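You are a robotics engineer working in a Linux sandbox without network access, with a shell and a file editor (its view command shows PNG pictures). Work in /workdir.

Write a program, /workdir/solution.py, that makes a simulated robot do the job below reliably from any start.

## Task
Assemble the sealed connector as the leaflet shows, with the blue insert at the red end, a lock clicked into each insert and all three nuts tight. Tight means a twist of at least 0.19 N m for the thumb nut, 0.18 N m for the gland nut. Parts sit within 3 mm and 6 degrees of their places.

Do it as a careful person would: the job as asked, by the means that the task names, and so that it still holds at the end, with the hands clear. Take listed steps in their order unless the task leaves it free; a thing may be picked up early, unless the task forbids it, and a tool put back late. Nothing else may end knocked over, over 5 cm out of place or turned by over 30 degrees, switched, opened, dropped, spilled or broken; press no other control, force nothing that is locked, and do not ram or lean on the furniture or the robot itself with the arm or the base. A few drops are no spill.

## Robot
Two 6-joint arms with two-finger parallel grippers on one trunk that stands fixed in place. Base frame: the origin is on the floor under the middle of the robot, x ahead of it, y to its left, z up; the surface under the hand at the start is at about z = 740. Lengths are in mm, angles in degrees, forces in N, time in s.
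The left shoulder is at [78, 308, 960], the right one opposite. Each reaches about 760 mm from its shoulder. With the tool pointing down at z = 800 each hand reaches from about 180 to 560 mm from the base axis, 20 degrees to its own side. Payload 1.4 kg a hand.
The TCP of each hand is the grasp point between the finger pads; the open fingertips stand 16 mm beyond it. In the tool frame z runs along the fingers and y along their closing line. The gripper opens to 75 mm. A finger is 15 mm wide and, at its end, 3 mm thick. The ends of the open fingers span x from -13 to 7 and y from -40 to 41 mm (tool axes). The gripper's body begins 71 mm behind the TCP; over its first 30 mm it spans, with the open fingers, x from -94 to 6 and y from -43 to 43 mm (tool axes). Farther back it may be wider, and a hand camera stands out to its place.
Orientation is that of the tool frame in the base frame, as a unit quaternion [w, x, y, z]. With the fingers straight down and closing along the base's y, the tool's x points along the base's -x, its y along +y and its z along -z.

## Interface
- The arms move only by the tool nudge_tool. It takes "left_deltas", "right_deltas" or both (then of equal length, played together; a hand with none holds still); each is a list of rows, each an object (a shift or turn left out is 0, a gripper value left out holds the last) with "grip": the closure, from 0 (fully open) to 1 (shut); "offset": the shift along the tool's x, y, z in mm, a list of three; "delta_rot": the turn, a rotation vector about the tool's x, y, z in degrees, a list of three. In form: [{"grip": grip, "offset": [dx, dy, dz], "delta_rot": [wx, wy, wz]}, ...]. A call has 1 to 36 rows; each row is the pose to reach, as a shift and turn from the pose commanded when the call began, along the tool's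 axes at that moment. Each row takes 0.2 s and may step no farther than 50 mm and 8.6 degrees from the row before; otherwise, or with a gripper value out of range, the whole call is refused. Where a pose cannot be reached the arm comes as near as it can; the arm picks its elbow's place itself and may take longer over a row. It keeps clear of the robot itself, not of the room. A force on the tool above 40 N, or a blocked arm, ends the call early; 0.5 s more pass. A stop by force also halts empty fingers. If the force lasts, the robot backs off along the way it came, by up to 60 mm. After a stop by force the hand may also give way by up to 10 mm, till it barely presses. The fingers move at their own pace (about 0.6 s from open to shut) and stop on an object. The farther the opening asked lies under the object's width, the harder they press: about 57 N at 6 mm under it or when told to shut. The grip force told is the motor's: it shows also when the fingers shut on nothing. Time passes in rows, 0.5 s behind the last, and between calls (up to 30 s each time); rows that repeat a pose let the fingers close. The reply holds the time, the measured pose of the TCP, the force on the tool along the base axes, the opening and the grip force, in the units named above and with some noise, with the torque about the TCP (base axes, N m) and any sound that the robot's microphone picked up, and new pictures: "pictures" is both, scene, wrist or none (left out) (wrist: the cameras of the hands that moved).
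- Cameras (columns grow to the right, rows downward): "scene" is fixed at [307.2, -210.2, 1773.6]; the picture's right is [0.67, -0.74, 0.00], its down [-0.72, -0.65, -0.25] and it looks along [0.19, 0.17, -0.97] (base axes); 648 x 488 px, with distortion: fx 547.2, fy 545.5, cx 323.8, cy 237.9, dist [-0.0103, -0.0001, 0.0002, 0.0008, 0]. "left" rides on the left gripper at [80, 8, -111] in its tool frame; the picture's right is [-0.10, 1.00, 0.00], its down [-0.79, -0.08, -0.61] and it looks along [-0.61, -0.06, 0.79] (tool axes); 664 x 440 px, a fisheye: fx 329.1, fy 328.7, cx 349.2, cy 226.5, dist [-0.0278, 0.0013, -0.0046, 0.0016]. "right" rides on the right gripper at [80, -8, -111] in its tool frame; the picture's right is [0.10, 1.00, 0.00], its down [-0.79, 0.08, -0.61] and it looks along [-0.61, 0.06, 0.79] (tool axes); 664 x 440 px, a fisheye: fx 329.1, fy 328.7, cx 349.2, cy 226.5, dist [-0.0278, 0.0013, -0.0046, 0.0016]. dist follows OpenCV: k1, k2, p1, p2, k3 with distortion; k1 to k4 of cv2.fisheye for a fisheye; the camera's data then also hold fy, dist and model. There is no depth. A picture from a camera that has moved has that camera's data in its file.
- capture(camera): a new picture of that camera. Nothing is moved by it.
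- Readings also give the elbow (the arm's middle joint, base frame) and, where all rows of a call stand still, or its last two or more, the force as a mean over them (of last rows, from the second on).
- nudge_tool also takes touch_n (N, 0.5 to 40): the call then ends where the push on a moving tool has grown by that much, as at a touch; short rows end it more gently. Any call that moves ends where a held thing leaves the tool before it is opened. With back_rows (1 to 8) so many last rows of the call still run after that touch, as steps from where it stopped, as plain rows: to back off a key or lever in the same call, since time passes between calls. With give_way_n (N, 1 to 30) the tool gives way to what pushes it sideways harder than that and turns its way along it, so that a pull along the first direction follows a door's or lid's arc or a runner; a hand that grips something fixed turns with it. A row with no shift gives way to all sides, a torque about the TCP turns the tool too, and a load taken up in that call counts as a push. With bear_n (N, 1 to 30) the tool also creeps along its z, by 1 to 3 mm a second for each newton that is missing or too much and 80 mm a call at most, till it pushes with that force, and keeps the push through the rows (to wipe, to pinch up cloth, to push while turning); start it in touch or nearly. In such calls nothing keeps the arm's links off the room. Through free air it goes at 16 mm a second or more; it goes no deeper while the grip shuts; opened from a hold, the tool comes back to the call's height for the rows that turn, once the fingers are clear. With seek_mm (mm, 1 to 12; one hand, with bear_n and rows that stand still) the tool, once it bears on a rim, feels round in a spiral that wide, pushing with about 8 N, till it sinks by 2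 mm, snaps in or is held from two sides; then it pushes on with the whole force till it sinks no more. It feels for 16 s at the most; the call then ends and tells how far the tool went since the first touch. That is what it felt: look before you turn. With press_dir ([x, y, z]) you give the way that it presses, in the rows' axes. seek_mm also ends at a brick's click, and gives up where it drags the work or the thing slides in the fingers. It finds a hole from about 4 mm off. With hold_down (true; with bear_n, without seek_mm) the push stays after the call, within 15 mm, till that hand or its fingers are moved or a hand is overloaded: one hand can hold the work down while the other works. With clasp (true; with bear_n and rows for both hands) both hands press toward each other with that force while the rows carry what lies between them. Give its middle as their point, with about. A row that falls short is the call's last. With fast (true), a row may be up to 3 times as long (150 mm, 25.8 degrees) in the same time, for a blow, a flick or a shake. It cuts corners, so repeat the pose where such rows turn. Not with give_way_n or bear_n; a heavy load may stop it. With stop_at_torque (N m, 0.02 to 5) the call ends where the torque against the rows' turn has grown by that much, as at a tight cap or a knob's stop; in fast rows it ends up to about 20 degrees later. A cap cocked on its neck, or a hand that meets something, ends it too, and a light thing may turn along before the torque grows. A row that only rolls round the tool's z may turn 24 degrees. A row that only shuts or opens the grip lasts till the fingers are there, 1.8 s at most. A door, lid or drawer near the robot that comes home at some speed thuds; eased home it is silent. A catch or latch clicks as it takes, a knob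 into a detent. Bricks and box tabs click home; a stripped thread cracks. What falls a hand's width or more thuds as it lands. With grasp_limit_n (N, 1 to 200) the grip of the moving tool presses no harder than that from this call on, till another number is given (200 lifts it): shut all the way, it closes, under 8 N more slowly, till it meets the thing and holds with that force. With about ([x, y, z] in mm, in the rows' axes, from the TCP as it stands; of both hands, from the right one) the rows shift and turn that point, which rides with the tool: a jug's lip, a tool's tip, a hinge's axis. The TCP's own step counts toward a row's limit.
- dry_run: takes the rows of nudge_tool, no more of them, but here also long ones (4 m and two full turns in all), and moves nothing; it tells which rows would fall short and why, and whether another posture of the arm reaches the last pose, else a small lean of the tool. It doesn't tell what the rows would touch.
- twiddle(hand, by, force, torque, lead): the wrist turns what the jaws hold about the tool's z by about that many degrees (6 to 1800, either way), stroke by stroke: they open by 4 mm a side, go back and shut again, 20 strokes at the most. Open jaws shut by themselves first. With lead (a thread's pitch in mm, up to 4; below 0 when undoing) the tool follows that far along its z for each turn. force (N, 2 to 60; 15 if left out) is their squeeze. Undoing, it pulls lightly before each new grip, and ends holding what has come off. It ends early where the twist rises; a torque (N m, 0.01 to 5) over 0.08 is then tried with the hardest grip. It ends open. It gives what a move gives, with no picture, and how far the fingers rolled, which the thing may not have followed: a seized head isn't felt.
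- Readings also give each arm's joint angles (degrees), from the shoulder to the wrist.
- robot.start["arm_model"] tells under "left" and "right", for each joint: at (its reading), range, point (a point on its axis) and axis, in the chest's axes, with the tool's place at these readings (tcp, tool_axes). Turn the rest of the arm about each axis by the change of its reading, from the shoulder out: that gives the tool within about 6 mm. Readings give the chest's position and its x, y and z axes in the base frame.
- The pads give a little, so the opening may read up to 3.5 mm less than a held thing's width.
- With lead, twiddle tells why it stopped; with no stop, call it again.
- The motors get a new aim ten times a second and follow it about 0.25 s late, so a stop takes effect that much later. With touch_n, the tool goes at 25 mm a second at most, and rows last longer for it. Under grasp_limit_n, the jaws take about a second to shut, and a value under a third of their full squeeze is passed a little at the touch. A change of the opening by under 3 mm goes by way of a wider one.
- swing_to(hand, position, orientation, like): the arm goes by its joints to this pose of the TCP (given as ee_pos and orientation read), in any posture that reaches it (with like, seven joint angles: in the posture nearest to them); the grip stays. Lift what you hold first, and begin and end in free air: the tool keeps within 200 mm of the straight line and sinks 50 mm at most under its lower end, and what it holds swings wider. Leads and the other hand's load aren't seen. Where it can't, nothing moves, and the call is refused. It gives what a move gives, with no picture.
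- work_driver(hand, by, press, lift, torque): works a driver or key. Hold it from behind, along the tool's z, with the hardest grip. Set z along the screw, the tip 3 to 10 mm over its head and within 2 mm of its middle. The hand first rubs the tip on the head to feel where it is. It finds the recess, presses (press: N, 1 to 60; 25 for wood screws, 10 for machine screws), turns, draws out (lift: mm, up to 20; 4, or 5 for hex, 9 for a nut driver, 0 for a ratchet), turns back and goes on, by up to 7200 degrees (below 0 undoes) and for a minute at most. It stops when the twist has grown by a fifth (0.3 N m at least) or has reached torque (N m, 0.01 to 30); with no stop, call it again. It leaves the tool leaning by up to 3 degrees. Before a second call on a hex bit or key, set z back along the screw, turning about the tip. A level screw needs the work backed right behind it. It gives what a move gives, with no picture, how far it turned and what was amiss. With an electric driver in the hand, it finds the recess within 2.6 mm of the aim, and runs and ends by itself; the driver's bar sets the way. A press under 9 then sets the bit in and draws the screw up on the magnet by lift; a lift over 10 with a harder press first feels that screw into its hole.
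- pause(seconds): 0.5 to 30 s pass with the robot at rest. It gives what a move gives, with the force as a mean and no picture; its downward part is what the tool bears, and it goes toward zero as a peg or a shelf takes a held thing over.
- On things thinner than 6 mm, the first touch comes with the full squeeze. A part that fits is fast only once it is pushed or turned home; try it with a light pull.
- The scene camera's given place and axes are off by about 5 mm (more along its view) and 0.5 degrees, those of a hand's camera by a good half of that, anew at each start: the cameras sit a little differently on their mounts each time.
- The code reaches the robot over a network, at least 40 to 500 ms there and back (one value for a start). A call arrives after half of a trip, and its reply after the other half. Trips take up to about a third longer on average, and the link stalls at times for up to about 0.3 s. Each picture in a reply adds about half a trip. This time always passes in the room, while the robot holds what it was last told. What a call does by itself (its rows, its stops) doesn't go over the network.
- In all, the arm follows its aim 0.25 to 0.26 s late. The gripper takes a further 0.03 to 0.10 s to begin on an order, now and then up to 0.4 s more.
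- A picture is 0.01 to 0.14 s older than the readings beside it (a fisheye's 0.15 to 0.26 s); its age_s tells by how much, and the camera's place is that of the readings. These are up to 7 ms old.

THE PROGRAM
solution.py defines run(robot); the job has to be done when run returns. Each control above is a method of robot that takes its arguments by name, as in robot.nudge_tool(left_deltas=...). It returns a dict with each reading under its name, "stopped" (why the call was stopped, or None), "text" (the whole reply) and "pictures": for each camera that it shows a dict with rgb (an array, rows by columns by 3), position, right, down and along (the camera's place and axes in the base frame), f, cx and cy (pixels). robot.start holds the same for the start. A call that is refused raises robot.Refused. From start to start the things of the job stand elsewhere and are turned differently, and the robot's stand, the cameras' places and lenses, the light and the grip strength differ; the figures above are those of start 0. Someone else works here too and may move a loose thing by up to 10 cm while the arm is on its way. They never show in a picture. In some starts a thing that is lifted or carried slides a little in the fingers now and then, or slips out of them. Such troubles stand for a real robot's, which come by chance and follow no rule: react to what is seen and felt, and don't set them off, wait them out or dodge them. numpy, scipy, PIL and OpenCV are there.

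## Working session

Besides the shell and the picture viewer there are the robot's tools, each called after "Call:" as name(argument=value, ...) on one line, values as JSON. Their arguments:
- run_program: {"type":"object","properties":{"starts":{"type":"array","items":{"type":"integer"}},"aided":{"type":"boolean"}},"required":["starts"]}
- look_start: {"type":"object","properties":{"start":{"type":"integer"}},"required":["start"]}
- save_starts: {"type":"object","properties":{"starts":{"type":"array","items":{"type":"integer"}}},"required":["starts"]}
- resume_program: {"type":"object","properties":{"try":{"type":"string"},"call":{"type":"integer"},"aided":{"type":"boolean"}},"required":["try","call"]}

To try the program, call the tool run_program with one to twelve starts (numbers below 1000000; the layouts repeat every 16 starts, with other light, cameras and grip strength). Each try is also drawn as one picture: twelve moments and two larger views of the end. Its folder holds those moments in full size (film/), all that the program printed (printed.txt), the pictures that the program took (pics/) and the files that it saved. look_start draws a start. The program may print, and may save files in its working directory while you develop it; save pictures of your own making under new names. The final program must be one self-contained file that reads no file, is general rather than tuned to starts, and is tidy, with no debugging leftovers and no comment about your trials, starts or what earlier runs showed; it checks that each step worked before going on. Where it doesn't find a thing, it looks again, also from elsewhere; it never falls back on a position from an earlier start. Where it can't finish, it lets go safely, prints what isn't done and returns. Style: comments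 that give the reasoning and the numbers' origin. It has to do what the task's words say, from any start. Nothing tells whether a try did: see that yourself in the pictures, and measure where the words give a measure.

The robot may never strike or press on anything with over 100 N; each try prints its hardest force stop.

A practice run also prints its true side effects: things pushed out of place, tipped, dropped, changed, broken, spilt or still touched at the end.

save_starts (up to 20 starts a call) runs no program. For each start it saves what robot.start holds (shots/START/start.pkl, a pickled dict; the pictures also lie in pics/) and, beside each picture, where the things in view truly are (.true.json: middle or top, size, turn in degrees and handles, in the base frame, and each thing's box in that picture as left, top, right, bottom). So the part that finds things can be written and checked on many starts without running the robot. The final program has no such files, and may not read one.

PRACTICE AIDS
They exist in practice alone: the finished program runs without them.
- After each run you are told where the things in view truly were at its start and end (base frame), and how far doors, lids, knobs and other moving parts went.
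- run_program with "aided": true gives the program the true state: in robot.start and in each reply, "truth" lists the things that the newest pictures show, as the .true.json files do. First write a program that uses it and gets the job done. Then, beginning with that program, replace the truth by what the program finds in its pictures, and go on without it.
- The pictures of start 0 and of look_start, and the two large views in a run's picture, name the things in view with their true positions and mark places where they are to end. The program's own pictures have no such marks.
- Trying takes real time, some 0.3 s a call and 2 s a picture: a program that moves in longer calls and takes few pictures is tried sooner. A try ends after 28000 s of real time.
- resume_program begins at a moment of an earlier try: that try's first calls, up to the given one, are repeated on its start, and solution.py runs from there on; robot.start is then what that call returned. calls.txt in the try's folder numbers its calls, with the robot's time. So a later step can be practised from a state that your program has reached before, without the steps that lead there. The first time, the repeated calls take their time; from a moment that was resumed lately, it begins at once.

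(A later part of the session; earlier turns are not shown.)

```bash
cd /workdir/src; cat j_carry.py
```

```text
# ---------------------------------------------------------------- picking and placing
# With the tool upright an arm reaches 470 mm from its first axis; some of that is kept in hand.
NEAREST, HANDY, FARTHEST = 280.0, 420.0, 450.0
FOREMOST = STAND[0] + 140   # the camera stands out by 94 mm, and farther when the hand leans
GANGWAY = 10.0   # least room round a part that is set down
BERTH = 32.0   # more between a nut and the shell, for the finished connector reaches up to the palm


def berth(a, b):
    return BERTH * any(one.name == SHELL.name and other in dict(NUTS) for one, other in ((a, b), (b, a)))


def bear(arm, T, force, sink=0.0, most=20.0):
    """Aim ever deeper under T till the hand pushes with that force. Returns how deep."""
    while arm.force[2] < force and sink < most:
        sink += 3 if force > 8 else 1.5
        if not arm.follow([raised(T, -sink)] * 2):
            break
    return sink


def scattered(spots, costs):
    """The indices of the cheapest spots, one to a 40 mm square: the hand needs room there too."""
    order = np.argsort(costs)
    firsts = np.unique(spots[order, :2] // 40, axis=0, return_index=True)[1]
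    return order[np.sort(firsts)[:24]]


class Hold:
    """A part in a hand; pose is the part's in the tool frame."""

    def __init__(self, arm, part, grip, pose):
        self.arm, self.part, self.grip, self.pose = arm, part, grip, pose

    def tool(self, place):
        return place @ inv(self.pose)

    @property
    def place(self):
        return self.arm.pose @ self.pose

    @property
    def firm(self):
        return abs(self.arm.opening - self.grip.width + 1.5) < 3.5   # the pads give by up to 3.5 mm


class Carrier(Bench):
    """Moves parts about the table."""

    def radius(self, points, arm=None):
        return np.linalg.norm(points[..., :2] - (arm or self.main).base[:2], axis=-1)

    def ill_luck(self, T):
        """A tool pose that has failed before is tried again only if there is nothing better."""
        return 6 * sum(np.less(gap(T, failed), (15, 25)).all() for failed in self.failed)

    def remoteness(self, points):
        """By how far points miss the zone in which the main arm works freely with the tool upright."""
        radii = self.radius(points)
        return np.maximum.reduce([0 * radii, radii - HANDY, NEAREST - radii, FOREMOST - points[..., 0]])

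    def hardship(self, part, *but):
        return min((pick[0] for pick in self.picks(part, *but)), default=math.inf)

    def picks(self, part, *but):
        """All the ways to take a part, as (cost, arm, grip), cheapest first."""
        relief, picks = self.relief(part, *but), []
        for grip in grips(part):
            T = part.pose @ grip.pose
            cost = grip.rank + relief.hindrance(part, grip) + self.ill_luck(T)
            picks += [(cost + strain(arm, T, HOVER), arm, grip) for arm in self.arms]
        return sorted((pick for pick in picks if pick[0] < math.inf), key=lambda pick: pick[0])

    def sites(self, part, quarter, keep_clear):
        """For each arm, where it might set a part down in easy reach of the main arm, as (cost, pose).

        The shell may claim the place of loose parts, at the cost of moving them aside first.
        Where a part is left lying, what the next grip on it costs counts too.
        """
        kind, relief = part.kind, self.relief(part)
        anchors = [(x, 0, 0) for x in STUDS] if part is self.shell else [(0, 0, 0)]
        fixed, rooms = room((self.clutter > 0) | (room(~self.top) < 4)), []
        for other in self.things(part) + list(keep_clear):
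            free = room(heights(other.shape) > 0) - berth(kind, other.kind)
            if part is self.shell and other not in keep_clear:
                rooms.append((3 + other.kind.size.max() / 10 + self.hardship(other), free))
            else:
                fixed = np.minimum(fixed, free)
        rooms.append((math.inf, fixed))
        spots = GROUND[::5, ::5][fixed[::5, ::5] > GANGWAY]
        goals = {arm: [] for arm in self.arms}
        for rest in stances(kind, quarter):
            next_grips = [grip for grip in grips(Part(kind, raised(rest, TABLE))) if raises(grip, kind, quarter)]
            for T in (turn(0, 0, yaw) @ rest for yaw in ROUND):
                tread = cells(spots[:, None] + np.unique(apply(T, kind.tread) // 5 * [5, 5, 0] + 2.5, axis=0))
                remote = self.remoteness(spots[:, None] + apply(T, anchors))
                cost = ((remote / 12) ** 2 + 99 * (remote > FARTHEST - HANDY - 5)).sum(1)
                for price, free in rooms:
                    clear = free[tread].min(1)
                    cost += np.where(clear < GANGWAY, price, np.maximum(0, 30 - clear) / 8)
                for arm in self.arms:
                    total = cost + (np.maximum(0, self.radius(spots, arm) - FARTHEST) / 40) ** 2
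                    for i in scattered(spots, total):
                        goal = shift(*spots[i]) @ T
                        ahead = self.access(Part(kind, goal), next_grips, relief) if quarter else 0
                        goals[arm] += [(total[i] + ahead, goal @ turn(0, 0, yaw))
                                       for yaw in (kind.turns if quarter else [0])]
        return {arm: sorted(goals[arm], key=lambda goal: goal[0]) for arm in self.arms}

    def access(self, part, choice, relief):
        efforts = [(min(strain(arm, part.pose @ grip.pose, HOVER) for arm in self.arms), grip) for grip in choice]
        return min((effort + relief.hindrance(part, grip) for effort, grip in efforts if effort < math.inf),
                   default=math.inf)

    def staging(self, part, picks, keep_clear=()):
        """The cheapest way to set a part down where the main arm can take it.

        The hand leans by 45 degrees either way, so one that has fallen over comes up by a quarter
        turn a move. Where it lies too badly for that, it is first laid down elsewhere.
        """
        relief, quarter = self.relief(part), quarters(part.pose)

        def surcharge(grip, goal):
            T = goal @ grip.pose
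            return relief.crowding(apply(T, grip.skin)) + self.ill_luck(T) if lands(T) else math.inf

        def best(choice, quarter):
            return cheapest(choice[:80], self.sites(part, quarter, keep_clear), surcharge)

        if not quarter:
            return best(picks, 0)
        steep = [pick for pick in picks if raises(pick[2], part.kind, quarter)]
        move = best(steep, quarter - 1)
        effort = steep[0][0] if move.cost < math.inf else math.inf
        if effort > 12:
            other = best(picks, quarter)
            if other.cost + 5 < effort:
                return other
        return move

    def pick(self, part, move):
        """Take a part. Returns False, the part's place brought up to date, if it lay elsewhere."""
        if move.cost == math.inf:
            raise Setback(f"neither hand can move the {part.kind.name}")
        arm, grip = move.arm, move.grip
        log('PICK', part.kind.name, arm.side, 'cost', round(move.cost, 1), 'pitch', grip.pitch, 'w', grip.width, 'at', part.pose[:3, 3].round(), round(lean(part.pose)), 'to', move.goal[:3, 3].round(), round(heading(move.goal)))  # DBG
        snapshot(self)  # DBG
        self.failed.append(part.pose @ grip.pose)
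        self.travel(arm, raised(part.pose @ grip.pose, HOVER), opening=grip.opening, look=True)
        self.failed.pop()
        before, grounded = part.pose, quarters(part.pose) or part.lowest < TABLE + 4
        if not self.confirm(part, arm.picture()) or np.greater(gap(before, part.pose), (10, 10)).any():
            return False
        T = part.pose @ grip.pose
        self.failed.append(T)
        down = arm.line(raised(T, 24)) and arm.line(raised(T, 6), pace=9) and arm.line(T, pace=3, rest=1)
        if grounded and apply(T, TIPS)[:, 2].min() < part.lowest + 2:   # the tips feel for the table
            bear(arm, T, 3, most=6)
            T = raised(T, np.clip(arm.pose[2, 3] - T[2, 3], -5, 5))
        miss = untwist(inv(T) @ arm.pose)
        hold = Hold(arm, part, grip, shift(-miss[0], 0, -miss[2]) @ inv(grip.pose))
        if down and norm(miss[:3]) < 5:
            arm.stay(1, opening=0)
            arm.stay(2)
        if not hold.firm:
            arm.stay(1, opening=grip.opening)
            arm.line(raised(arm.pose, HOVER))
            part.pose = raised(part.pose, before[2, 3] - part.pose[2, 3])   # the rest was this posture's sag
            raise Setback(f"the fingers did not close on the {part.kind.name}")
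        self.failed.pop()
        self.hold = hold
        if part.kind.perch and not grounded:   # its holder stays
            self.block(part.shape, part.pose[2, 3] - TABLE)
        arm.line(raised(arm.pose, 30), pace=10, look=True)
        self.watch(arm.picture(), 0.1)
        return True

    def confirm(self, part, view):
        """Whether a close picture shows the part about where it was; if not, it is hunted for."""
        merit, pose = examine(view, part.kind, part.pose, together(self.things(part)))
        log('CONFIRM', part.kind.name, round(merit, 2), untwist(inv(part.pose) @ pose).round(1), truth(view, part))  # DBG
        there = merit > (SURE if part.doubted or part is self.shell else CLEAR)
        if there:
            part.pose, part.doubted = pose, False
        else:
            self.find_again(part)
        return there

    def watch(self, view, lead=0.3):
        """Measure how the held part sits in the fingers: it may have slid, or be gone.

        Seen end on, a part shows its tilt poorly. So a slide counts only if it fits better by
        lead, which has to be more where the edges of the shell lie behind it.
        """
        hold = self.hold
        shape, guess, axes = hold.part.kind.shape, view.hand @ hold.pose, view.hand[:3, :3]
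        still = locate(view, shape, guess, [1.2, 0.7, 1.2, 0.7, 1.2, 0.7], axes)
        slid = locate(view, shape, guess, [3, 1, 3, 1, 6, 1], axes)
        fit = slid if slid.score > still.score + lead else still
        log('HAND', round(still.score, 2), round(slid.score, 2), fit.seen, (apply(inv(view.hand) @ fit.pose, fit.pivot) - apply(hold.pose, fit.pivot)).round(1), rotvec(inv(view.hand) @ fit.pose @ inv(hold.pose)).round(1), hold.arm.opening)  # DBG
        if not hold.firm or fit.score < 0.4:
            raise Setback(f"the {hold.part.kind.name} has slipped")
        hold.pose = inv(view.hand) @ fit.pose

    def put(self, goal):
        hold, arm = self.hold, self.hold.arm
        self.failed.append(hold.tool(goal))
        self.travel(arm, hold.tool(raised(goal, 40)), look=True)
        self.watch(arm.picture())
        free = all(arm.line(hold.tool(raised(goal, height)), pace) and hold.place[2, 3] < goal[2, 3] + height + 4.5
                   for height, pace in ((22, 9), (10, 6), (5, 3)))
        if free:   # the table's height is known to some 3 mm; the soft joints take up the rest
            arm.follow([hold.tool(raised(goal, z)) for z in (3, 1.5, 0, -1.5, -3, -3)])
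            bear(arm, hold.tool(goal), 5, 3, 9)
        over = hold.place[2, 3] - goal[2, 3]
        if over > 7.5:   # a stretched arm's heights err by up to that
            if over > 12:
                self.block(hold.part.kind.shape.at(goal), over + 5)
            raise Setback(f"the place for the {hold.part.kind.name} is not free")
        hold.part.pose = shift(*(hold.place - goal)[:2, 3], 0) @ goal
        log('PUT', untwist(inv(goal) @ hold.place).round(1), arm.force.round(1))  # DBG
        self.failed.pop()
        self.confirm(hold.part, self.release(HOVER))

    def release(self, lift):
        """Take the push off first, or the hand would spring forward as it opens. Returns a picture."""
        arm, grip = self.hold.arm, self.hold.grip
        arm.follow([arm.pose] * 2)
        arm.stay(1, opening=grip.opening)
        self.hold = None
        arm.line(raised(arm.pose, lift), pace=12, look=True)
        return arm.picture()

    def stage(self, part, keep_clear=()):
        move = self.staging(part, self.picks(part), keep_clear)
        if self.pick(part, move):
            self.put(move.goal)

    def bring_shell(self):
        """The shell goes where it stands level and the main arm can work on it with the tool upright."""
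        shell = self.shell
        for _ in range(12):
            if lean(shell.pose) > 2.5:
                self.block(shell.shape, 1)
            elif self.remoteness(apply(shell.pose, [(x, 0, 0) for x in STUDS])).max() < FARTHEST - HANDY:
                return
            move = self.staging(shell, self.picks(shell))
            if move.cost < math.inf:
                site = Part(SHELL, move.goal)
                free = room(heights(site.shape) > 0)
                in_the_way = [part for part in self.parts if free[heights(part.shape) > 0].min()
                              < GANGWAY + berth(SHELL, part.kind) - 2 * CELL]
                if in_the_way:
                    self.stage(min(in_the_way, key=self.hardship), [site])
                    continue
            if self.pick(shell, move):
                self.put(move.goal)
                self.home = shell.pose[:3, 3]
        raise Setback("the shell could not be brought into reach")

    def free_hand(self):
        """After a setback: set down what is still held, or find what was dropped."""
        hold = self.hold
        if hold and not hold.firm:
            self.hold, hold.part.pose = None, hold.place
            self.find_again(hold.part)
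        elif hold:
            grip = Grip(inv(hold.pose), hold.grip.width, hold.grip.pitch, 0)
            move = self.staging(hold.part, [(0, hold.arm, grip)])
            if move.cost == math.inf:
                raise Setback(f"there is no place for the {hold.part.kind.name}")
            self.put(move.goal)
```

```bash
cd /workdir/src; cat i_look.py h_plan.py
```

```text
# ---------------------------------------------------------------- looking round
SIGHT = np.array([-0.33, 0.0, 0.94])   # in the tool frame: the middle of what the fingers leave in view


class Bench:
    """What is known of the table and the things on it, and the looking that keeps it known."""

    def __init__(self, robot):
        self.arms = [Arm(robot, side) for side in ("left", "right")]
        self.shell, self.parts, self.hold = None, [], None
        self.clutter = np.zeros(CELLS, np.float32)
        self.top, self.home, self.main, self.parked = None, None, None, set()
        self.failed, self.chance = [], np.random.default_rng(0)

    def things(self, *but):
        held = self.hold and self.hold.part
        return [part for part in [self.shell] + self.parts if part not in (None, held, *but)]

    def relief(self, *but):
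        return Relief(np.maximum(heights(together(self.things(*but))), self.clutter))

    def block(self, shape, height):
        """Note that something of that height stands where the shape does."""
        self.clutter = np.maximum(self.clutter, np.float32(height * (heights(shape) > 0)))

    def load(self, arm):
        """What the hand holds, in its own frame."""
        hold = self.hold
        return hold.part.kind.shape.at(hold.pose) if hold and hold.arm is arm else Shape()

    def travel(self, arm, T, **options):
        for other in set(self.arms) - {arm}:
            self.park(other)
        self.parked.discard(arm)
        self.fly(arm, T, **options)

    def park(self, arm):
        """Beside the robot, out of the other arm's way."""
        if arm not in self.parked:
            self.fly(arm, frame(downward(0), (270, -430 * arm.sign, 985)))
            self.parked.add(arm)

    def fly(self, arm, T, **options):
        """Up, across and down. Lifts fall some 6 mm short and loads sag, hence the wide headroom."""
        points = hand_skin(max(arm.opening, options.get("opening", 0)))
        points, relief = np.vstack([points, self.load(arm).skin(10)]), self.relief()

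        def over(P, height):
            P = raised(P, max(0, TABLE + height - apply(P, points)[:, 2].min()))
            return P if arm.slack(P) > 2 else arm.within_reach(P)

        for height in (35, 55, 80, 115, 140):
            A, B = over(arm.pose, height), over(T, height)
            poses = arm.arc(A, B, 15)
            way = np.vstack([apply(P, points) for P in poses])
            if (not relief.depth(way, 28).any() and way[:, 2].min() > TABLE + 20
                    and min(map(arm.slack, poses)) > 0):
                break
        arm.aim = arm.reading
        if not arm.follow(arm.arc(arm.pose, A, 25) + [A] + arm.arc(A, B) + [B] + arm.arc(B, T, 25), **options):
            raise Setback(f"the {arm.side} arm was stopped on its way")

    def look(self, arm, point, distance=290, yaw=0, roll=0):
        """A list with a picture of a point, from as steeply above as the arm can; empty if it can't."""
        bearing, load = math.degrees(math.atan2(*(point - arm.base)[1::-1])), self.load(arm)
        points = np.vstack([hand_skin(FULL_OPENING), load.skin(10)])
        for pitch in range(-10, 50, 5):
            R = rot(0, 0, bearing) @ rot(0, -pitch, 0) @ rot(roll, 0, 0) @ downward(yaw)
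            sight, T = R @ SIGHT, frame(R, point - R @ (arm.mount[:3, 3] + distance * SIGHT))
            lift = max(0, TABLE + STUD_TOP + 25 - apply(T, points)[:, 2].min())
            T = shift(*sight * lift / min(sight[2], -0.3)) @ T
            if arm.slack(T) > 10:
                self.travel(arm, T, look=True, **{} if load.solids else {"opening": FULL_OPENING})
                view = arm.picture()
                view.load = load
                view.place()
                return [view]
        return []

    def sweep(self, arm, distance=290):
        """Pictures of the arm's half of the table, never twice from quite the same places."""
        spots = np.array([(320, 230), (310, 60), (440, 50), (440, 230), (560, 220), (560, 60)])
        return [view for x, y in spots + self.chance.uniform(-15, 15, spots.shape)
                for view in self.look(arm, np.array([x, -y * arm.sign, TABLE]), distance)]

    def circle(self, arm, point):
        """Pictures of a point in postures that differ enough to tell the arm's errors apart."""
        return [view for yaw, roll in ((-75, 0), (0, 22), (0, -22), (75, 0))
                for view in self.look(arm, point, 240, yaw, roll)]

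    def survey(self):
        """Calibrate the arms and find everything."""
        self.shell, self.parts, self.main, views = None, [], None, []
        for arm in self.arms:
            own = self.sweep(arm)
            find_mount(arm, own)
            arm.table_colour = table_colour(own)
            views += own
        guess = max(glimpses(views), key=lambda glimpse: glimpse[0], default=None)
        if guess:
            views += [view for arm in self.arms[::-1] for view in self.circle(arm, guess[1].pose[:3, 3])]
        self.shell, self.parts, self.top = take_stock(self.arms, views)
        self.home, self.clutter = self.shell.pose[:3, 3], carve(views, together(self.things()))
        for kind in dict(STEPS):   # what is missed now could be knocked over later
            with contextlib.suppress(Setback):
                while lacking(kind, self.parts):
                    self.parts.append(self.hunt(kind))
        # The arm on the side of the hood and nuts does the fitting.
        late = [part.middle for part in self.parts if part.kind in dict(COVERS + NUTS)]
        self.main = min(self.arms, key=lambda arm: sum(norm(place - arm.base) for place in late))

    def hunt(self, kind, near=None, *but):
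        """Look for a part that is not where it was or was never seen: round about, then everywhere."""
        def rounds():
            if near is not None:
                arm = min(self.arms, key=lambda arm: norm(near - arm.base) - 120 * (arm not in self.parked))
                spot = np.r_[near[:2], TABLE]
                yield [view for yaw in (-70, 0, 70) for view in self.look(arm, spot, 250, yaw)], SURE + 0.1
                yield self.look(arm, spot, 330) + self.look(arm, spot, 220, 0, 25), SURE + 0.1
            yield [view for arm in self.arms for view in self.sweep(arm, self.chance.uniform(230, 290))], SURE

        views, others = [], together(self.things(*but))
        where = self.top * np.where(self.clutter > 0, np.float32(0.6), 1)   # less likely among the clutter
        for more, enough in rounds():
            views += more
            found = search(views, kind, others, where, fallen=bool(self.main)) if views else []
            log('HUNT', kind.name, [(round(m, 2), *p.pose[:3, 3].round().tolist(), round(lean(p.pose))) for m, p in found[:3]])  # DBG
            if found and found[0][0] > enough:
                part = found[0][1]
                if kind.name == SHELL.name:
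                    face_red_end(part, views)
                self.clutter[room(heights(part.shape) > 0) < 6] = 0
                return part
        raise Setback(f"no {kind.name} was found")

    def find_again(self, part):
        try:
            part.pose, part.doubted = self.hunt(part.kind, part.middle, part).pose, True
        except Setback:
            self.parts = [other for other in self.parts if other is not part]
            raise


# ---------------------------------------------------------------- planning
FINGER_SKIN = {side: np.vstack([shape.corners, Shape(shape.solids[:1]).skin(4),
                                Shape(shape.solids[1:]).skin(10)]) for side, shape in FINGER.items()}
PALM_SKIN = (PALM + CAMERA).skin(12)
TIPS = FINGER[1].corners[FINGER[1].corners[:, 2] > 0]
# What meets the table first when the hand leans. The camera's size is a guess, so it gets 5 mm more.
HEELS = np.vstack([corner for corner in fingers(FULL_OPENING).corners if corner[2] < 0]
                  + [PALM.corners, CAMERA.corners + [3.5, 0, 3.5]])
HOVER = 45.0   # from this far above a grip the camera sees the whole part past the fingers
STEEP = -0.49   # the tool leans by 60 degrees at most, or the camera would meet the table


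def hand_skin(opening):
    return np.vstack([skin + [0, side * opening / 2, 0] for side, skin in FINGER_SKIN.items()] + [PALM_SKIN])


def cells(points):
    index = ((points[..., :2] - CORNER) / CELL).round().astype(int)
    return tuple(np.moveaxis(np.clip(index, 0, np.array(CELLS) - 1), -1, 0))


def heights(shape):
    height = np.zeros(CELLS, np.float32)
    for _, corners in shape.solids:
        layer = np.zeros_like(height)
        outline = ((corners[:, :2] - CORNER)[:, ::-1] * 16 / CELL).astype(np.int32)
        cv2.fillConvexPoly(layer, cv2.convexHull(outline), float(corners[:, 2].max() - TABLE), shift=4)
        height = np.maximum(height, layer)
    return height


class Relief:
    """How high things stand over the table. Nothing overhangs, so whatever is clear of the relief
    can also be reached from straight above."""

    MARGINS, WEIGHTS = (2, 4, 8, 14), np.array([2.0, 0.4, 0.08, 0.02])

    def __init__(self, height):
        self.grown = np.stack([cv2.dilate(height, disc(int(margin / CELL))) for margin in self.MARGINS], -1)

    def depth(self, points, headroom=0.0):
        """How deep the points dip into the relief when that is widened by each of the margins."""
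        top = self.grown[cells(points)]
        return np.maximum((top > 0) * (top + headroom + TABLE - points[:, 2:]), 0).max(0)

    def crowding(self, points):
        return np.minimum(self.depth(points), 12) @ self.WEIGHTS

    def hindrance(self, part, grip):
        """The crowding of a grip, and how far things reach into the camera's view of the part before it."""
        T = part.pose @ grip.pose
        top = part.middle * [1, 1, 2] - [0, 0, part.lowest]
        sight = np.linspace(top, apply(raised(T, HOVER), CAMERA.corners.mean(0) + [30, 0, 0]), 30)
        return self.crowding(apply(T, grip.skin)) + min(self.depth(sight)[0], 12)


class Grip:
    """A way to hold a part: the tool's pose in the part's frame, and its angle to the part's axis."""

    def __init__(self, pose, width, pitch, rank):
        self.pose, self.width, self.pitch, self.rank = pose, width, pitch, rank
        self.opening = min(FULL_OPENING, width + 14)   # 7 mm a side: twice what a close look errs by
        self.skin = hand_skin(self.opening)


def grips(part):
    """The ways to take a part as it lies: from above, with the closing line about level.

    For one that has fallen over there is little room between the table and the leaning hand. So
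    the angles are finer, and the grip may go up by a quarter of the part's height.
    """
    kind, ground, quarter = part.kind, min(part.lowest, TABLE + 8) + 0.7, quarters(part.pose)
    floor = kind.floor * (1, 0.85, 0)[quarter]
    spare = min(4, np.ptp(part.shape.corners[:, 2]) / 4) * (quarter > 0)
    holds = [(shift(*pad) @ turn(0, 0, yaw), width) for yaw, width, pad in kind.holds]
    if quarter == 1:   # one that lies may also be taken from end to end
        holds.append((shift(*kind.middle) @ turn(90, 0, 0), kind.size[2]))
    for rank, (pad, width) in enumerate(holds):
        for flip, angle in itertools.product((0, 180), np.arange(-180, 180, 2.5 if quarter else 5)):
            G = pad @ frame(downward(flip, angle)) @ shift(*-PAD)
            T, pitch = part.pose @ G, round(180 - lean(G))
            if T[2, 2] > STEEP or abs(T[2, 1]) > 0.4 or angle % 5 and T[2, 2] < -0.8:
                continue
            T = part.pose @ raised(G, max(0, floor - apply(G, TIPS)[:, 2].min()))
            T = raised(T, max(0, ground - apply(T, TIPS)[:, 2].min()))
            T = raised(T, np.clip(0.1 - clearance(T), 0, spare))
            G = inv(part.pose) @ T
            if clears(T) and kind.shape.distance(apply(G, PALM_SKIN)).min() > 4:
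                yield Grip(G, width, pitch, rank / len(holds) * (kind.turns != ROUND))


def clearance(T):
    """How much more than the 3 mm that heights err by the hand's heels keep from the table."""
    return apply(T, HEELS)[:, 2].min() - TABLE - 3


def clears(T):
    return T[2, 2] <= STEEP and clearance(T) > 0


def stances(kind, quarter):
    """The poses over the origin in which a part stands (0), lies (1) or is upside down (2)."""
    return [rest for rest in kind.rests if quarters(rest) == quarter]


def lands(T):
    """Whether a part that the hand at T sets down reaches the table before the hand does."""
    return clears(T) and apply(T, TIPS)[:, 2].min() > TABLE - 1


def raises(grip, kind, quarter):
    """Whether a part can be set down a quarter turn nearer to upright with that grip."""
    return any(lands(raised(rest, TABLE) @ turn(0, 0, yaw) @ grip.pose)
               for rest in stances(kind, quarter - 1) for yaw in kind.turns)


def strain(arm, T, lift):
    """What it costs an arm to come down to T from lift above it; infinite where it can't."""
    slack = arm.slack(T) if clears(T) else 0
    slack = min(slack, arm.slack(raised(T, lift))) if slack >= 4 else 0
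    return 25 / slack + ((180 - lean(T)) / 30) ** 2 if slack >= 4 else math.inf


Move = collections.namedtuple("Move", "cost arm grip goal")


def cheapest(picks, goals, surcharge):
    """The best pairing of a pick (cost, arm, grip) with one of that arm's goals (cost, pose).

    Both come cheapest first, so that most pairs need no look.
    """
    best = Move(math.inf, None, None, None)
    for cost, arm, grip in picks:
        for extra, goal in goals[arm]:
            if cost + extra >= best.cost:
                break
            total = cost + extra + strain(arm, goal @ grip.pose, 70)
            if total < best.cost:
                best = min(best, Move(total + surcharge(grip, goal), arm, grip, goal), key=lambda m: m.cost)
    return best
```

```bash
cd /workdir/runs; grep -v "^\[[0-9]*\] view" 033_start19/out.txt | awk '/TASK fit the gland nut 0/{f=1} f' | cut -c1-200 | head -120
```

```text
[764] TASK fit the gland nut 0
[764] PICK gland nut left cost 17.6 pitch 130 w 34 at [ 412. -165.  756.] 180 to [422. -81. 757.] -15
[765] r 18 at [ 277.7 -420.6  977.8] err [ 0.2  1.2  0.1 -0.1 -0.1  0.1] F [-1.   0.5 -1.3] w 40.1  
[766] r 3 at [ 270.9 -428.3  984.7] err [ 0.9  1.7 -0.3 -0.2 -0.1  0. ] F [-0.4  0.  -0.1] w 40.1  
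[767] l 18 at [489.2  11.5 846.7] err [-2.4 -1.1 -0.3  0.2  0.1  0.2] F [ 1.6 -0.1  0.4] w 47.9  
[768] l 8 at [ 410.1 -158.1  799.5] err [-2.1  0.3 -2.5  0.4  0.3 -0. ] F [-0.8  0.5  0.1] w 47.9  
[768] CONFIRM gland nut 0.22 [-1.4 -1.   1.6  0.3  0.9 -0. ] 
[769] l 18 at [396.4 355.8 940.2] err [ 1.6  0.3 -3.4 -0.2 -0.4 -0.2] F [2.6 0.  0.3] w 47.9  
[770] l 7 at [269.6 430.8 982.5] err [-0.4  0.8 -2.5 -0.7 -0.3 -0.2] F [-0.1  0.2  0. ] w 47.9  
[771] r 16 at [ 438.1 -146.2  870.2] err [-0.1 -0.4  2.1  0.1 -0.1  0.2] F [-1.4 -0.4 -0.1] w 75.0  
[772] r 14 at [ 425.2 -148.7  860.9] err [-0.7 -0.3 -1.2  0.   0.2 -0.6] F [0.7 0.2 0.2] w 75.0  
[773] r 14 at [ 421.3 -162.2  867.6] err [-1.  -0.4 -0.5 -0.1  0.1  0.1] F [ 1.7  0.8 -0. ] w 75.0  
[773] HUNT gland nut [(np.float64(0.88), 412.0, -165.0, 755.0, 180), (np.float64(0.27), 676.0, 198.0, 739.0, 0), (np.float64(0.26), 672.0, -6.0, 742.0, 0)]
[773] PICK gland nut left cost 17.5 pitch 130 w 34 at [ 412. -165.  755.] 180 to [422. -81. 757.] -15
[774] r 16 at [ 272.3 -429.6  984.5] err [ 2.3  0.4 -0.5  0.  -0.   0.5] F [ 0.8 -0.6  0.5] w 75.0  
[775] l 18 at [492.6  13.8 846. ] err [ 1.3  0.7 -0.9  0.5  0.1  0.3] F [-0.6  0.3  0.9] w 47.9  
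[776] l 8 at [ 413.3 -155.7  798.5] err [ 1.5  1.8 -3.8  0.7  0.1  0.2] F [-2.   1.5  0.2] w 47.9  
[776] CONFIRM gland nut 0.22 [-1.6 -1.   0.9  0.5  0.3  0. ] 
[777] l 18 at [396.8 356.8 941.4] err [ 2.1  0.7 -2.2 -0.3 -0.2 -0.3] F [ 1.   0.8 -0.4] w 47.9  
[778] l 7 at [270.4 430.8 982.4] err [ 0.4  0.8 -2.6 -0.5 -0.2 -0.1] F [0.4 0.4 0.6] w 47.9  
[779] r 16 at [ 437.8 -143.7  869.3] err [ 0.1  1.2  1.2  0.2 -0.4 -0.2] F [-0.4  0.1  0.1] w 75.0  
[780] r 14 at [ 426.1 -150.3  862.4] err [ 0.8 -2.8  0.3 -0.3  0.1 -0.6] F [ 0.2 -0.2 -0. ] w 75.0  
[781] r 14 at [ 420.7 -160.   867.2] err [-1.   1.  -0.9  0.1  0.3  0.1] F [ 0.3  0.2 -0.4] w 75.0  
[781] HUNT gland nut [(np.float64(0.92), 412.0, -164.0, 755.0, 179), (np.float64(0.25), 679.0, -160.0, 742.0, 0), (np.float64(0.24), 676.0, -27.0, 740.0, 0)]
[781] PICK gland nut left cost 17.5 pitch 130 w 34 at [ 412. -164.  755.] 179 to [422. -81. 757.] -15
[782] r 16 at [ 271.5 -432.   984.8] err [ 1.5 -2.  -0.2  0.  -0.1  0.6] F [ 0.1 -0.3 -0.4] w 75.0  
[783] l 18 at [490.8  14.9 843.8] err [-0.3  1.8 -2.6  0.2  0.2  0.1] F [ 1.8 -1.  -0.1] w 47.9  
[784] l 8 at [ 409.2 -156.2  802.4] err [-2.5  1.2  0.2  0.5  0.2  0.1] F [-1.2  1.   0.1] w 47.9  
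[784] CONFIRM gland nut 0.26 [-1.2 -1.6  0.7  0.5  0.7 -0. ] 
[785] l 18 at [396.4 355.1 937.1] err [ 2.5 -0.5 -6.6 -0.1  0.1 -0.3] F [ 0.1 -0.3  0.3] w 47.9  
[786] l 7 at [274.4 429.6 979.3] err [ 4.4 -0.4 -5.7 -0.4  0.2 -0.2] F [1.1 1.  0.8] w 47.9  
[787] r 16 at [ 439.6 -143.4  868.2] err [ 2.   1.3  0.1  0.3 -0.3 -0.1] F [-1.8 -0.6 -0.1] w 75.0  
[788] r 14 at [ 425.  -149.4  863. ] err [-0.3 -2.1  0.9 -0.3  0.5 -0.3] F [0.8 0.2 0.4] w 75.0  
[789] r 14 at [ 421.3 -160.4  867.3] err [-0.4  0.4 -0.8 -0.2  0.1 -0.1] F [ 1.8  0.8 -0.1] w 75.0  
[789] HUNT gland nut [(np.float64(0.93), 412.0, -164.0, 755.0, 180), (np.float64(0.28), 677.0, 199.0, 737.0, 0), (np.float64(0.27), 680.0, -169.0, 742.0, 0)]
[789] PICK gland nut left cost 17.5 pitch 130 w 34 at [ 412. -164.  755.] 180 to [422. -81. 757.] -15
[790] r 16 at [ 273.  -430.3  984.5] err [ 3.  -0.3 -0.5  0.1 -0.3  0.4] F [ 0.2  0.1 -0. ] w 75.0  
[791] l 18 at [490.2  14.6 845.5] err [-0.3  3.2  0.1  0.2 -0.2  0.2] F [-2.   1.2  0. ] w 47.9  
[792] l 8 at [ 411.2 -155.4  803.9] err [-0.5  2.   1.  -0.  -0.2  0. ] F [-1.1  1.   0.3] w 47.9  
[792] CONFIRM gland nut 0.25 [-1.2 -1.7  1.   0.5  0.4  0. ] 
[793] l 18 at [396.8 353.1 941.2] err [ 2.5 -2.6 -2.2  0.2 -0.1 -0.3] F [ 1.3 -0.1 -0.2] w 47.9  
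[794] l 7 at [272.7 427.9 984.7] err [ 2.7 -2.1 -0.3  0.1 -0.2 -0.1] F [0.7 0.6 0.3] w 47.9  
[795] r 16 at [ 437.5 -145.1  867.7] err [-0.1 -0.2 -0.4  0.2 -0.  -0.1] F [-1.8 -0.5 -0. ] w 75.0  
[796] r 14 at [ 425.6 -148.1  862.8] err [ 0.3 -0.7  0.7  0.   0.1 -0. ] F [-1.8 -0.9  0.2] w 75.0  
[797] r 14 at [ 420.9 -161.   866.5] err [-0.8 -0.1 -1.6 -0.3  0.3 -0.3] F [0.7 0.2 0.1] w 75.0  
[797] HUNT gland nut [(np.float64(0.9), 412.0, -164.0, 756.0, 180), (np.float64(0.26), 788.0, 370.0, 761.0, 90), (np.float64(0.26), 676.0, -6.0, 742.0, 0)]
[797] PICK gland nut left cost 17.5 pitch 130 w 34 at [ 412. -164.  756.] 180 to [422. -81. 757.] -15
[798] r 16 at [ 271.  -432.3  985.3] err [ 1.  -2.3  0.3  0.3 -0.2  0.6] F [ 0.5 -0.6  0.6] w 75.0  
[799] l 18 at [487.6  13.8 847.2] err [-2.7  2.9 -0.4  0.3  0.2  0.2] F [-3.   0.6  0.5] w 47.9  
[800] l 8 at [ 409.3 -154.9  803. ] err [-2.3  2.5 -0.1  0.   0.3  0.1] F [-1.6  0.9  0.4] w 47.9  
[800] CONFIRM gland nut 0.25 [-2.  -1.1  0.7  0.6  0.4  0. ] 
[801] l 18 at [393.9 353.6 943.5] err [-0.1 -1.8  0.3  0.  -0.2 -0.2] F [-0.6 -0.1 -0.8] w 47.9  
[802] l 7 at [271.7 428.9 984. ] err [ 1.7 -1.1 -1.  -0.2  0.  -0.4] F [-0.5  0.2 -0.3] w 47.9  
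[803] r 16 at [ 439.4 -144.2  868.4] err [ 1.8  0.7  0.3  0.1 -0.3  0.1] F [-1.8 -0.6  0. ] w 75.0  
[804] r 14 at [ 423.7 -147.8  860.6] err [-1.5 -0.3 -1.5 -0.3  0.2 -0.5] F [2.1 0.5 0.2] w 75.0  
[805] r 14 at [ 423.3 -160.7  867.9] err [ 1.7  0.3 -0.2  0.2  0.2 -0.1] F [ 0.7  0.2 -0.5] w 75.0  
[805] HUNT gland nut [(np.float64(0.9), 412.0, -164.0, 756.0, 180), (np.float64(0.29), 680.0, -172.0, 742.0, 0), (np.float64(0.26), 788.0, 372.0, 761.0, 90)]
[805] PICK gland nut left cost 17.5 pitch 130 w 34 at [ 412. -164.  756.] 180 to [422. -81. 757.] -15
[806] r 16 at [ 270.4 -430.2  985. ] err [ 0.4 -0.2 -0.  -0.1 -0.4  0.5] F [ 0.3 -0.5  0.3] w 75.0  
[807] l 18 at [493.7  14.3 845.8] err [ 3.2  2.6 -1.2  0.2 -0.   0.4] F [-0.9  0.4  0.3] w 47.9  
[808] l 8 at [ 416.3 -154.9  800.4] err [ 4.5  2.3 -2.5  0.2  0.2  0.3] F [-0.5 -0.2  0.2] w 47.9  
[808] CONFIRM gland nut 0.23 [-0.5 -2.   1.4  0.1  0.1  0. ] 
[809] l 18 at [392.9 355.7 944.4] err [-2.3 -0.6  0.8  0.2 -0.3  0. ] F [ 0.4  0.4 -0.5] w 47.9  
[810] l 7 at [265.6 429.7 984.6] err [-4.4 -0.3 -0.4 -0.1 -0.2  0. ] F [0.9 0.6 0.4] w 47.9  
[811] r 16 at [ 439.5 -145.1  867.5] err [ 1.8 -0.4 -0.6  0.3  0.1 -0.1] F [-2.1 -0.5 -0.2] w 75.0  
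[812] r 14 at [ 423.9 -148.4  862.5] err [-1.4 -1.2  0.4 -0.2  0.1 -0.3] F [ 0.1 -0.1  0. ] w 75.0  
[813] r 14 at [ 420.9 -160.3  867.7] err [-0.8  0.4 -0.4 -0.1  0.1  0.1] F [1.  0.2 0. ] w 75.0  
[813] HUNT gland nut [(np.float64(0.89), 412.0, -164.0, 755.0, 180), (np.float64(0.28), 678.0, 198.0, 737.0, 0), (np.float64(0.26), 679.0, -170.0, 742.0, 0)]
[813] PICK gland nut left cost 17.5 pitch 130 w 34 at [ 412. -164.  755.] 180 to [422. -81. 757.] -15
[814] r 16 at [ 270.6 -430.3  986.4] err [ 0.6 -0.3  1.4  0.1 -0.2  0. ] F [ 1.  -0.5  0.3] w 75.0  
[815] l 18 at [491.4  13.7 846.3] err [ 0.8  0.2 -1.6  0.1  0.   0.2] F [ 0.  -0.2  0.8] w 47.9  
[816] l 8 at [ 410.6 -155.2  802.9] err [-0.9  2.2  0.5  0.3  0.2  0.2] F [-1.6  1.1  0.5] w 47.9  
[816] CONFIRM gland nut 0.27 [-1.9 -1.6  0.5  0.6  0.5 -0. ] 
[817] l 18 at [397.7 353.8 941.9] err [ 3.7 -2.  -1.7 -0.7 -0.2 -0.3] F [ 0.5  0.  -0.9] w 47.9  
[818] l 7 at [273.8 428.6 981.7] err [ 3.8 -1.4 -3.3 -0.4 -0.2 -0.2] F [0.9 0.6 0.7] w 47.9  
[819] r 16 at [ 436.5 -146.1  865.2] err [-1.  -1.3 -2.9  0.1 -0.1  0. ] F [-0.9 -0.   0.1] w 75.0  
[820] r 14 at [ 426.6 -145.9  864.6] err [ 1.5  1.5  2.4 -0.2  0.  -0.3] F [-0.4 -0.1  0.1] w 75.0  
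[821] r 14 at [ 421.  -160.4  866.7] err [-0.6  0.4 -1.3  0.1 -0.   0. ] F [ 0.2 -0.  -0.3] w 75.0  
[821] HUNT gland nut [(np.float64(0.91), 412.0, -164.0, 755.0, 179), (np.float64(0.25), 679.0, -30.0, 744.0, 0), (np.float64(0.23), 672.0, 199.0, 736.0, 0)]
[821] PICK gland nut left cost 17.5 pitch 130 w 34 at [ 412. -164.  755.] 179 to [422. -81. 757.] -15
[822] r 16 at [ 272.1 -431.1  985.6] err [ 2.1 -1.1  0.6 -0.1  0.1  0.5] F [ 0.5 -0.3  0.7] w 75.0  
[823] l 18 at [489.8  12.7 845.2] err [-0.9  1.2 -1.   0.3 -0.   0.1] F [-0.2  0.2  0.1] w 47.9  
[824] l 8 at [ 412.  -156.8  800.1] err [ 0.   0.6 -2.5  0.4  0.   0.3] F [-1.9  1.5  0.1] w 47.9  
[824] CONFIRM gland nut 0.23 [-1.7 -1.5  1.7  0.7  0.8 -0. ] 
[825] l 18 at [398.5 358.7 939.4] err [ 3.7  2.7 -3.8 -0.5 -0.  -0.5] F [ 1.5  0.  -0.4] w 47.9  
[826] l 7 at [274.8 432.5 982. ] err [ 4.8  2.5 -3.  -0.4 -0.1 -0.4] F [1.  0.4 0.2] w 47.9  
[827] r 16 at [ 439.2 -145.   869.5] err [ 1.3 -0.2  1.4  0.2  0.1 -0.1] F [-0.2  0.3  0.1] w 75.0  
[828] r 14 at [ 424.6 -147.4  861.5] err [-1.  -0.  -0.7 -0.2 -0.1 -0.2] F [ 0.2 -0.1  0.3] w 75.0  
[829] r 14 at [ 422.5 -162.   867.5] err [ 0.5 -1.2 -0.5 -0.   0.1 -0.1] F [0.8 0.4 0.2] w 75.0  
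[829] HUNT gland nut [(np.float64(0.9), 412.0, -165.0, 755.0, 180), (np.float64(0.29), 669.0, 199.0, 736.0, 0), (np.float64(0.28), 683.0, -23.0, 744.0, 0)]
[829] PICK gland nut left cost 17.5 pitch 130 w 34 at [ 412. -165.  755.] 180 to [422. -81. 757.] -15
[830] r 16 at [ 270.2 -428.7  982.7] err [ 0.2  1.3 -2.3  0.1  0.1  0.4] F [ 0.8 -0.6  0.6] w 75.0  
[831] l 18 at [490.7  12.4 845.6] err [-1.1  0.5 -0.5  0.3  0.2  0. ] F [-2.6  1.6  0.3] w 47.9  
[832] l 8 at [ 410.3 -157.8  801. ] err [-1.5 -0.  -2.   0.4  0.3  0.5] F [-1.1  0.8  0.6] w 47.9  
[832] CONFIRM gland nut 0.25 [-1.  -1.3  0.4  0.6  0.3  0. ] 
[833] l 18 at [398.6 355.4 941.5] err [ 3.8 -0.  -1.9 -0.2 -0.4 -0.6] F [ 0.9  0.9 -0.8] w 47.9  
[834] l 7 at [273.4 432.5 983. ] err [ 3.4  2.5 -2.  -0.1 -0.2 -0.8] F [0.8 0.4 0.2] w 47.9  
[835] r 16 at [ 440.7 -147.2  869.8] err [ 3.  -2.   1.7 -0.  -0.3  0. ] F [-1.4 -0.5 -0.3] w 75.0  
[836] r 14 at [ 424.2 -148.7  862. ] err [-1.1 -1.  -0.1 -0.   0.2 -0.2] F [-1.8 -1.2 -0. ] w 75.0  
[837] r 14 at [ 421.4 -160.1  867.5] err [-0.4  1.1 -0.6 -0.1  0.3 -0.2] F [ 1.6  0.7 -0.3] w 75.0  
[837] HUNT gland nut [(np.float64(0.9), 412.0, -164.0, 755.0, 180), (np.float64(0.28), 671.0, 184.0, 744.0, 0), (np.float64(0.27), 680.0, -172.0, 742.0, 0)]
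[837] PICK gland nut left cost 17.5 pitch 130 w 34 at [ 412. -164.  755.] 180 to [422. -81. 757.] -15
[838] r 16 at [ 270.2 -431.5  984.2] err [ 0.2 -1.5 -0.8  0.  -0.3  0.4] F [ 0.3 -0.3  0.3] w 75.0  
[839] l 18 at [494.9  12.4 847.2] err [ 3.1  0.2  0.5 -0.1 -0.1  0.4] F [ 0.9 -0.4 -0.1] w 47.9  
[840] l 8 at [ 415.2 -158.   803.1] err [ 3.3 -0.6  0.2  0.1  0.4  0.4] F [-1.5  0.7  0.3] w 47.9  
[840] CONFIRM gland nut 0.25 [-1.6 -1.2  0.9  0.5  0.4  0. ] 
[841] l 18 at [396.8 355.2 944.3] err [ 1.3 -0.7  0.1 -0.1 -0.5 -0.2] F [ 0.5  1.  -0.3] w 47.9  
[842] l 7 at [270.3 432.9 981.8] err [ 0.3  2.9 -3.2 -0.3 -0.2 -0.3] F [ 0.3  0.2 -0. ] w 47.9  
[843] r 16 at [ 440.  -143.   870.5] err [ 2.3  1.9  2.4  0.1 -0.1  0.2] F [-1.3 -0.1  0.2] w 75.0  
[844] r 14 at [ 423.8 -148.3  860.7] err [-1.7 -0.9 -1.4 -0.   0.  -0.6] F [-0.8 -0.7  0.1] w 75.0  
[845] r 14 at [ 422.8 -161.   867.2] err [ 1.  -0.1 -0.8  0.   0.1  0.1] F [ 0.6  0.2 -0. ] w 75.0  
[845] HUNT gland nut [(np.float64(0.9), 412.0, -165.0, 756.0, 180), (np.float64(0.32), 674.0, -167.0, 769.0, 90), (np.float64(0.29), 680.0, -169.0, 741.0, 0)]
[845] SETBACK fit the gland nut no good grip on the gland nut was found 
[846] r 14 at [ 328.  -151.7  863.7] err [-0.4 -0.7  1.6  0.3  0.   0.6] F [0.2 0.5 0.6] w 75.0  
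[846] CONFIRM shell 0.76 [-1.3 -2.8  0.  -0.  -0.4 -0. ] 
[846] TASK fit the gland nut 1
[846] PICK gland nut left cost 17.5 pitch 130 w 34 at [ 412. -165.  756.] 180 to [422. -81. 757.] -15
[847] r 13 at [ 268.7 -429.4  984.5] err [-1.3  0.6 -0.5 -0.4 -0.2 -0.4] F [ 0.7 -0.4  0.8] w 75.0  
[848] l 18 at [494.5  13.3 847.3] err [ 2.7  0.   0.5  0.4 -0.1  0.4] F [-1.7  0.4  0.7] w 47.9  
[849] l 8 at [ 413.8 -158.8  805.1] err [ 2.  -1.4  2.1  0.2 -0.1  0.4] F [-1.7  1.1  0.8] w 47.9  
```

```bash
cd /workdir/runs; grep -v "^\[[0-9]*\] view" 033_start19/out.txt | grep -v "^\[[0-9]*\] [lr] " | awk '/TASK fit the gland nut 0/{exit} 1' | cut -c1-200 | grep -E "MOUNT|FOUND|PICK|CONFIRM|PUT|HUNT|SETBACK|heard|HAND" | head -70; ls 033_start19/pics | wc -l; cat /workdir/dev/R.py
```

```text
[7] MOUNT 0.96 [-2.8 -0.2  2.3  0.2 -0.1  0.4]
[15] MOUNT 0.98 [-1.3  2.2  2.8  0.1 -0.1  0. ]
[26] FOUND hood [(np.float64(0.96), 541.0, -191.0, 740.0, 0)]
[26] FOUND blue insert [(np.float64(0.96), 606.0, 100.0, 740.0, 0)]
[26] FOUND white insert [(np.float64(0.91), 283.0, 98.0, 740.0, 1)]
[26] FOUND green insert [(np.float64(0.93), 613.0, 165.0, 739.0, 0)]
[26] FOUND yellow insert [(np.float64(0.95), 486.0, 140.0, 740.0, 0)]
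[26] FOUND gland nut [(np.float64(0.76), 362.0, -229.0, 741.0, 0), (np.float64(0.38), 341.0, -145.0, 736.0, 0)]
[26] FOUND gasket [(np.float64(1.0), 486.0, 81.0, 741.0, 0)]
[26] FOUND thumb nut [(np.float64(0.87), 339.0, -147.0, 740.0, 0), (np.float64(0.85), 406.0, -75.0, 741.0, 0)]
[26] FOUND lock [(np.float64(0.89), 604.0, 210.0, 741.0, 0), (np.float64(0.87), 451.0, 275.0, 741.0, 0), (np.float64(0.85), 470.0, 315.0, 742.0, 0), (np.float64(0.8), 271.0, 224.0, 743.0, 0), (np.floa
[26] PICK thumb nut right cost 1.7 pitch 5 w 26 at [ 340. -147.  740.] 0 to [300. -10. 740.] 165
[29] CONFIRM thumb nut 0.87 [ 1.  -2.8 -0.3  0.4  0.   0. ] 
[35] HAND 0.78 0.78 57 [-0.3 -0.1  0.8] [-0.   0.7  0. ] 24.5
[36] HAND 0.89 0.89 57 [-0.  -0.1  0.1] [-0.1  0.2  0. ] 24.3
[40] PUT [ 0.2  0.  -0.5  0.2  0.  -0. ] [-0.5  0.1  7.8]
[43] CONFIRM thumb nut 0.78 [ 0.8 -1.   1.6  0.1 -0.  -0. ] 
[43] PICK gland nut right cost 4.4 pitch 5 w 34 at [ 363. -229.  740.] 0 to [390. -30. 740.] -45
[44] CONFIRM gland nut 0.02 [ 5.   0.5  3.3 -0.   0.   0. ] 
[48] HUNT gland nut [(np.float64(0.89), 412.0, -165.0, 756.0, 180), (np.float64(0.45), 676.0, 58.0, 760.0, 90), (np.float64(0.4), 630.0, 136.0, 749.0, 90)]
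[48] PICK shell right cost 8.1 pitch 20 w 56 at [534. -45. 740.] 0 to [ 310. -170.  740.] -75
[49] CONFIRM shell 0.89 [-1.7 -1.5 -0.1 -0.2  0.2  0. ] 
[55] HAND 0.8 0.8 480 [ 0.8 -0.   1. ] [0.1 0.2 0.1] 55.3
[57] HAND 0.79 0.79 481 [-0.1  0.1  0.2] [ 0.1  0.  -0.1] 55.3
[63] PUT [ 0.2 -0.6 -3.1 -0.3  0.1 -0.1] [-0.3 -0.7  9.2]
[66] CONFIRM shell 0.89 [-0.9 -0.3 -1.1 -0.4  0.5 -0. ] 
[66] PICK blue insert left cost 6.2 pitch 35 w 19 at [608. 101. 740.] 0 to [390. -30. 740.] 0
[69] CONFIRM blue insert 0.99 [ 0.9  0.  -0.1 -0.2 -0.1  0.1] 
[75] HAND 0.77 0.79 109 [ 0.  -0.1  0.5] [ 0.5  0.6 -0.4] 18.0
[77] HAND 0.82 0.89 107 [-1.4  0.1 -0.8] [ 0.  -0.2 -0.4] 18.0
[81] PUT [-0.4 -1.5  1.  -0.4  0.1  0. ] [-0.3  1.6  5.8]
[84] CONFIRM blue insert 1.0 [ 1.   1.5  1.9 -0.2  0.2 -0.4] 
[84] PICK blue insert right cost 1.4 pitch 5 w 30 at [391. -30. 742.] 0 to [ 300. -135.  745.] 105
[88] CONFIRM blue insert 0.99 [ 1.4  1.3 -1.9  0.2 -0.1 -0. ] 
[94] HAND 0.97 0.97 119 [ 1.  -0.   0.5] [-0.2 -0.1  0.4] 29.2
[97] HAND 0.93 0.93 120 [ 0.1 -0.1 -0.1] [0.2 0.1 0.4] 29.2
[98] HAND 0.98 0.97 123 [ 0.2 -0.2 -0.4] [0.4 0.  0.3] 29.2
[111] PICK white insert right cost 2.0 pitch 5 w 30 at [284.  97. 740.] 0 to [ 310. -160.  745.] 103
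[112] CONFIRM white insert 0.86 [ 1.7  0.3  2.2 -0.  -0.3 -0.7] 
[118] HAND 0.76 0.77 117 [-1.2  0.1 -0.4] [-0.3  0.2  0.1] 29.4
[120] HAND 0.94 0.93 117 [ 0.3 -0.1 -0.5] [-0.3 -0.4  0.1] 29.4
[121] HAND 0.89 0.89 117 [ 0.1 -0.  -0.3] [ 0.  -0.1  0. ] 29.4
[134] PICK green insert left cost 6.1 pitch 35 w 19 at [613. 166. 740.] 0 to [390. -30. 740.] 0
[136] CONFIRM green insert 0.98 [ 1.7  2.  -1.3  0.2  0.  -0.3] 
[142] HAND 0.82 0.83 109 [-0.1  0.  -0.5] [-0.1  0.3 -0.1] 18.0
[143] HAND 0.81 0.86 110 [ 0.6 -0.1 -0.8] [ 0.2 -0.3 -0.3] 18.0
[147] PUT [ 1.  -2.9  0.3 -0.6 -0.1 -0.2] [-1.1  1.1  5.2]
[150] CONFIRM green insert 0.99 [ 1.6 -1.4  1.9 -0.1  0.1  0.6] 
[150] PICK green insert right cost 1.4 pitch 5 w 30 at [393. -34. 742.] 0 to [ 315. -188.  745.] 104
[154] CONFIRM green insert 0.98 [ 1.5  1.1 -2.  -0.1 -0.  -0.4] 
[160] HAND 0.9 0.9 117 [ 0.2 -0.   0.3] [-0.2 -0.1  0. ] 29.4
[163] HAND 0.79 0.89 116 [ 0.3  0.  -0.2] [-0.4  0.6 -0.1] 29.4
[164] HAND 0.79 0.84 116 [-0.1  0.   0.3] [ 0.   0.5 -0.1] 29.4
[176] PICK yellow insert left cost 3.4 pitch 0 w 30 at [486. 140. 740.] 0 to [300.  40. 740.] 0
[179] CONFIRM yellow insert 0.99 [ 0.8  0.3 -0.2  0.3 -0.3 -0.4] 
[185] HAND 0.97 0.97 118 [ 0.3  0.1 -1. ] [ 0.2 -0.3 -0.2] 29.2
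[186] HAND 0.97 0.97 118 [-0.1  0.   0.2] [-0.1  0.2 -0.1] 29.4
[190] PUT [-0.9  0.1  0.3 -0.2 -0.2 -0.1] [0.  0.7 8.6]
[193] CONFIRM yellow insert 0.99 [-0.5 -0.2  1.7  0.4  0.2  0.5] 
[193] PICK yellow insert right cost 1.4 pitch 0 w 30 at [299.  40. 742.] 0 to [ 315. -209.  745.] 103
[196] CONFIRM yellow insert 0.97 [ 1.2  3.2 -0.4  0.1  0.   0.4] 
[202] HAND 0.97 0.97 116 [ 0.5 -0.1  0.1] [-0.3 -0.3  0.1] 29.4
[205] HAND 0.91 0.92 117 [ 0.2 -0.2 -0.3] [0.3 0.  0.2] 29.4
[206] HAND 0.89 0.9 119 [ 0.  -0.  -0.3] [ 0.  -0.4  0.1] 29.4
[218] PICK lock left cost 7.5 pitch 15 w 24 at [470. 315. 742.] 0 to [ 299. -137.  771.] -76
[220] CONFIRM lock 0.9 [-0.1  2.3 -1.7 -0.  -0.3 -0.4] 
[226] HAND 0.8 0.83 61 [-0.4  0.3 -0.5] [-0.1  1.1  0.1] 22.8
[229] HAND 0.72 0.71 61 [ 0.2 -0.1 -0.3] [-0.1  0.1  0.2] 22.8
[230] HAND 0.66 0.66 61 [ 0.2  0.1 -0.2] [ 0.   0.3 -0.1] 22.8
[261] PICK lock left cost 2.3 pitch 0 w 24 at [451. 275. 741.] 0 to [300.  50. 740.] 180
972
# rebuild the job's state at a call of a run
from H import *
KINDS={k.name:k for k in [SHELL,LOCK,GASKET,HOOD,THUMB_NUT,GLAND_NUT]+INSERTS}
def states(run):
    f=open(f'/workdir/runs/{run}/states.pkl','rb')
    while True:
        try: yield pickle.load(f)
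        except EOFError: return
def job(run,call,joined=0):
    s=[s for s in states(run) if s['call']<=call][-1]
    j=Job(Fake(pickle.load(open(f'/workdir/runs/{run}/start.pkl','rb'))))
    for a,e,m,c in zip(j.arms,s['errors'],s['mount'],s['colour']): a.correct(e); a.mount=m; a.table_colour=c
    j.shell=Part(SHELL,s['shell']); j.parts=[Part(KINDS[n],p) for n,p in s['parts']]
    j.clutter=cv2.imdecode(s['clutter'],0).astype(np.float32); j.top=cv2.imdecode(s['top'],0)>0
    j.main=[a for a in j.arms if a.side==s['main']][0]; j.failed=s['failed']; j.state=s; j.home=j.shell.pose[:3,3]
    for k,seat in STEPS[:joined]: j.join(k,seat)
    return j
def pics(run,j,idx):
    out={}; A={a.side:a for a in j.arms}
    for i,v in enumerate(records(run)):
        if i in idx:
            a=A[v['side']]; a.reading=v['reading']; a.opening=v['opening']
            d=dict(v['data']); d['rgb']=cv2.imdecode(d['rgb'],1); w=View(d,a); w.truth=v['truth']; w.call=v['call']; out[i]=w
        if i>=max(idx): break
    return [out[i] for i in idx]
def topmap(j,extra=()):
    c=j.clutter; h=heights(together(j.things()))
    im=np.dstack([np.clip(h*3+60*(h>0),0,255),j.top*40,np.clip(c*4+80*(c>0),0,255)]).astype(np.uint8)
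    im=cv2.resize(im,None,fx=2,fy=2,interpolation=0)
    for sh in extra:
        for _,cs in sh.solids: cv2.polylines(im,[cv2.convexHull(((cs[:,:2]-CORNER)[:,::-1]).astype(np.int32))],True,(255,255,255),1)
    return im[60:600,160:1040][::-1,::-1].copy()
S.log=lambda *a:0
```

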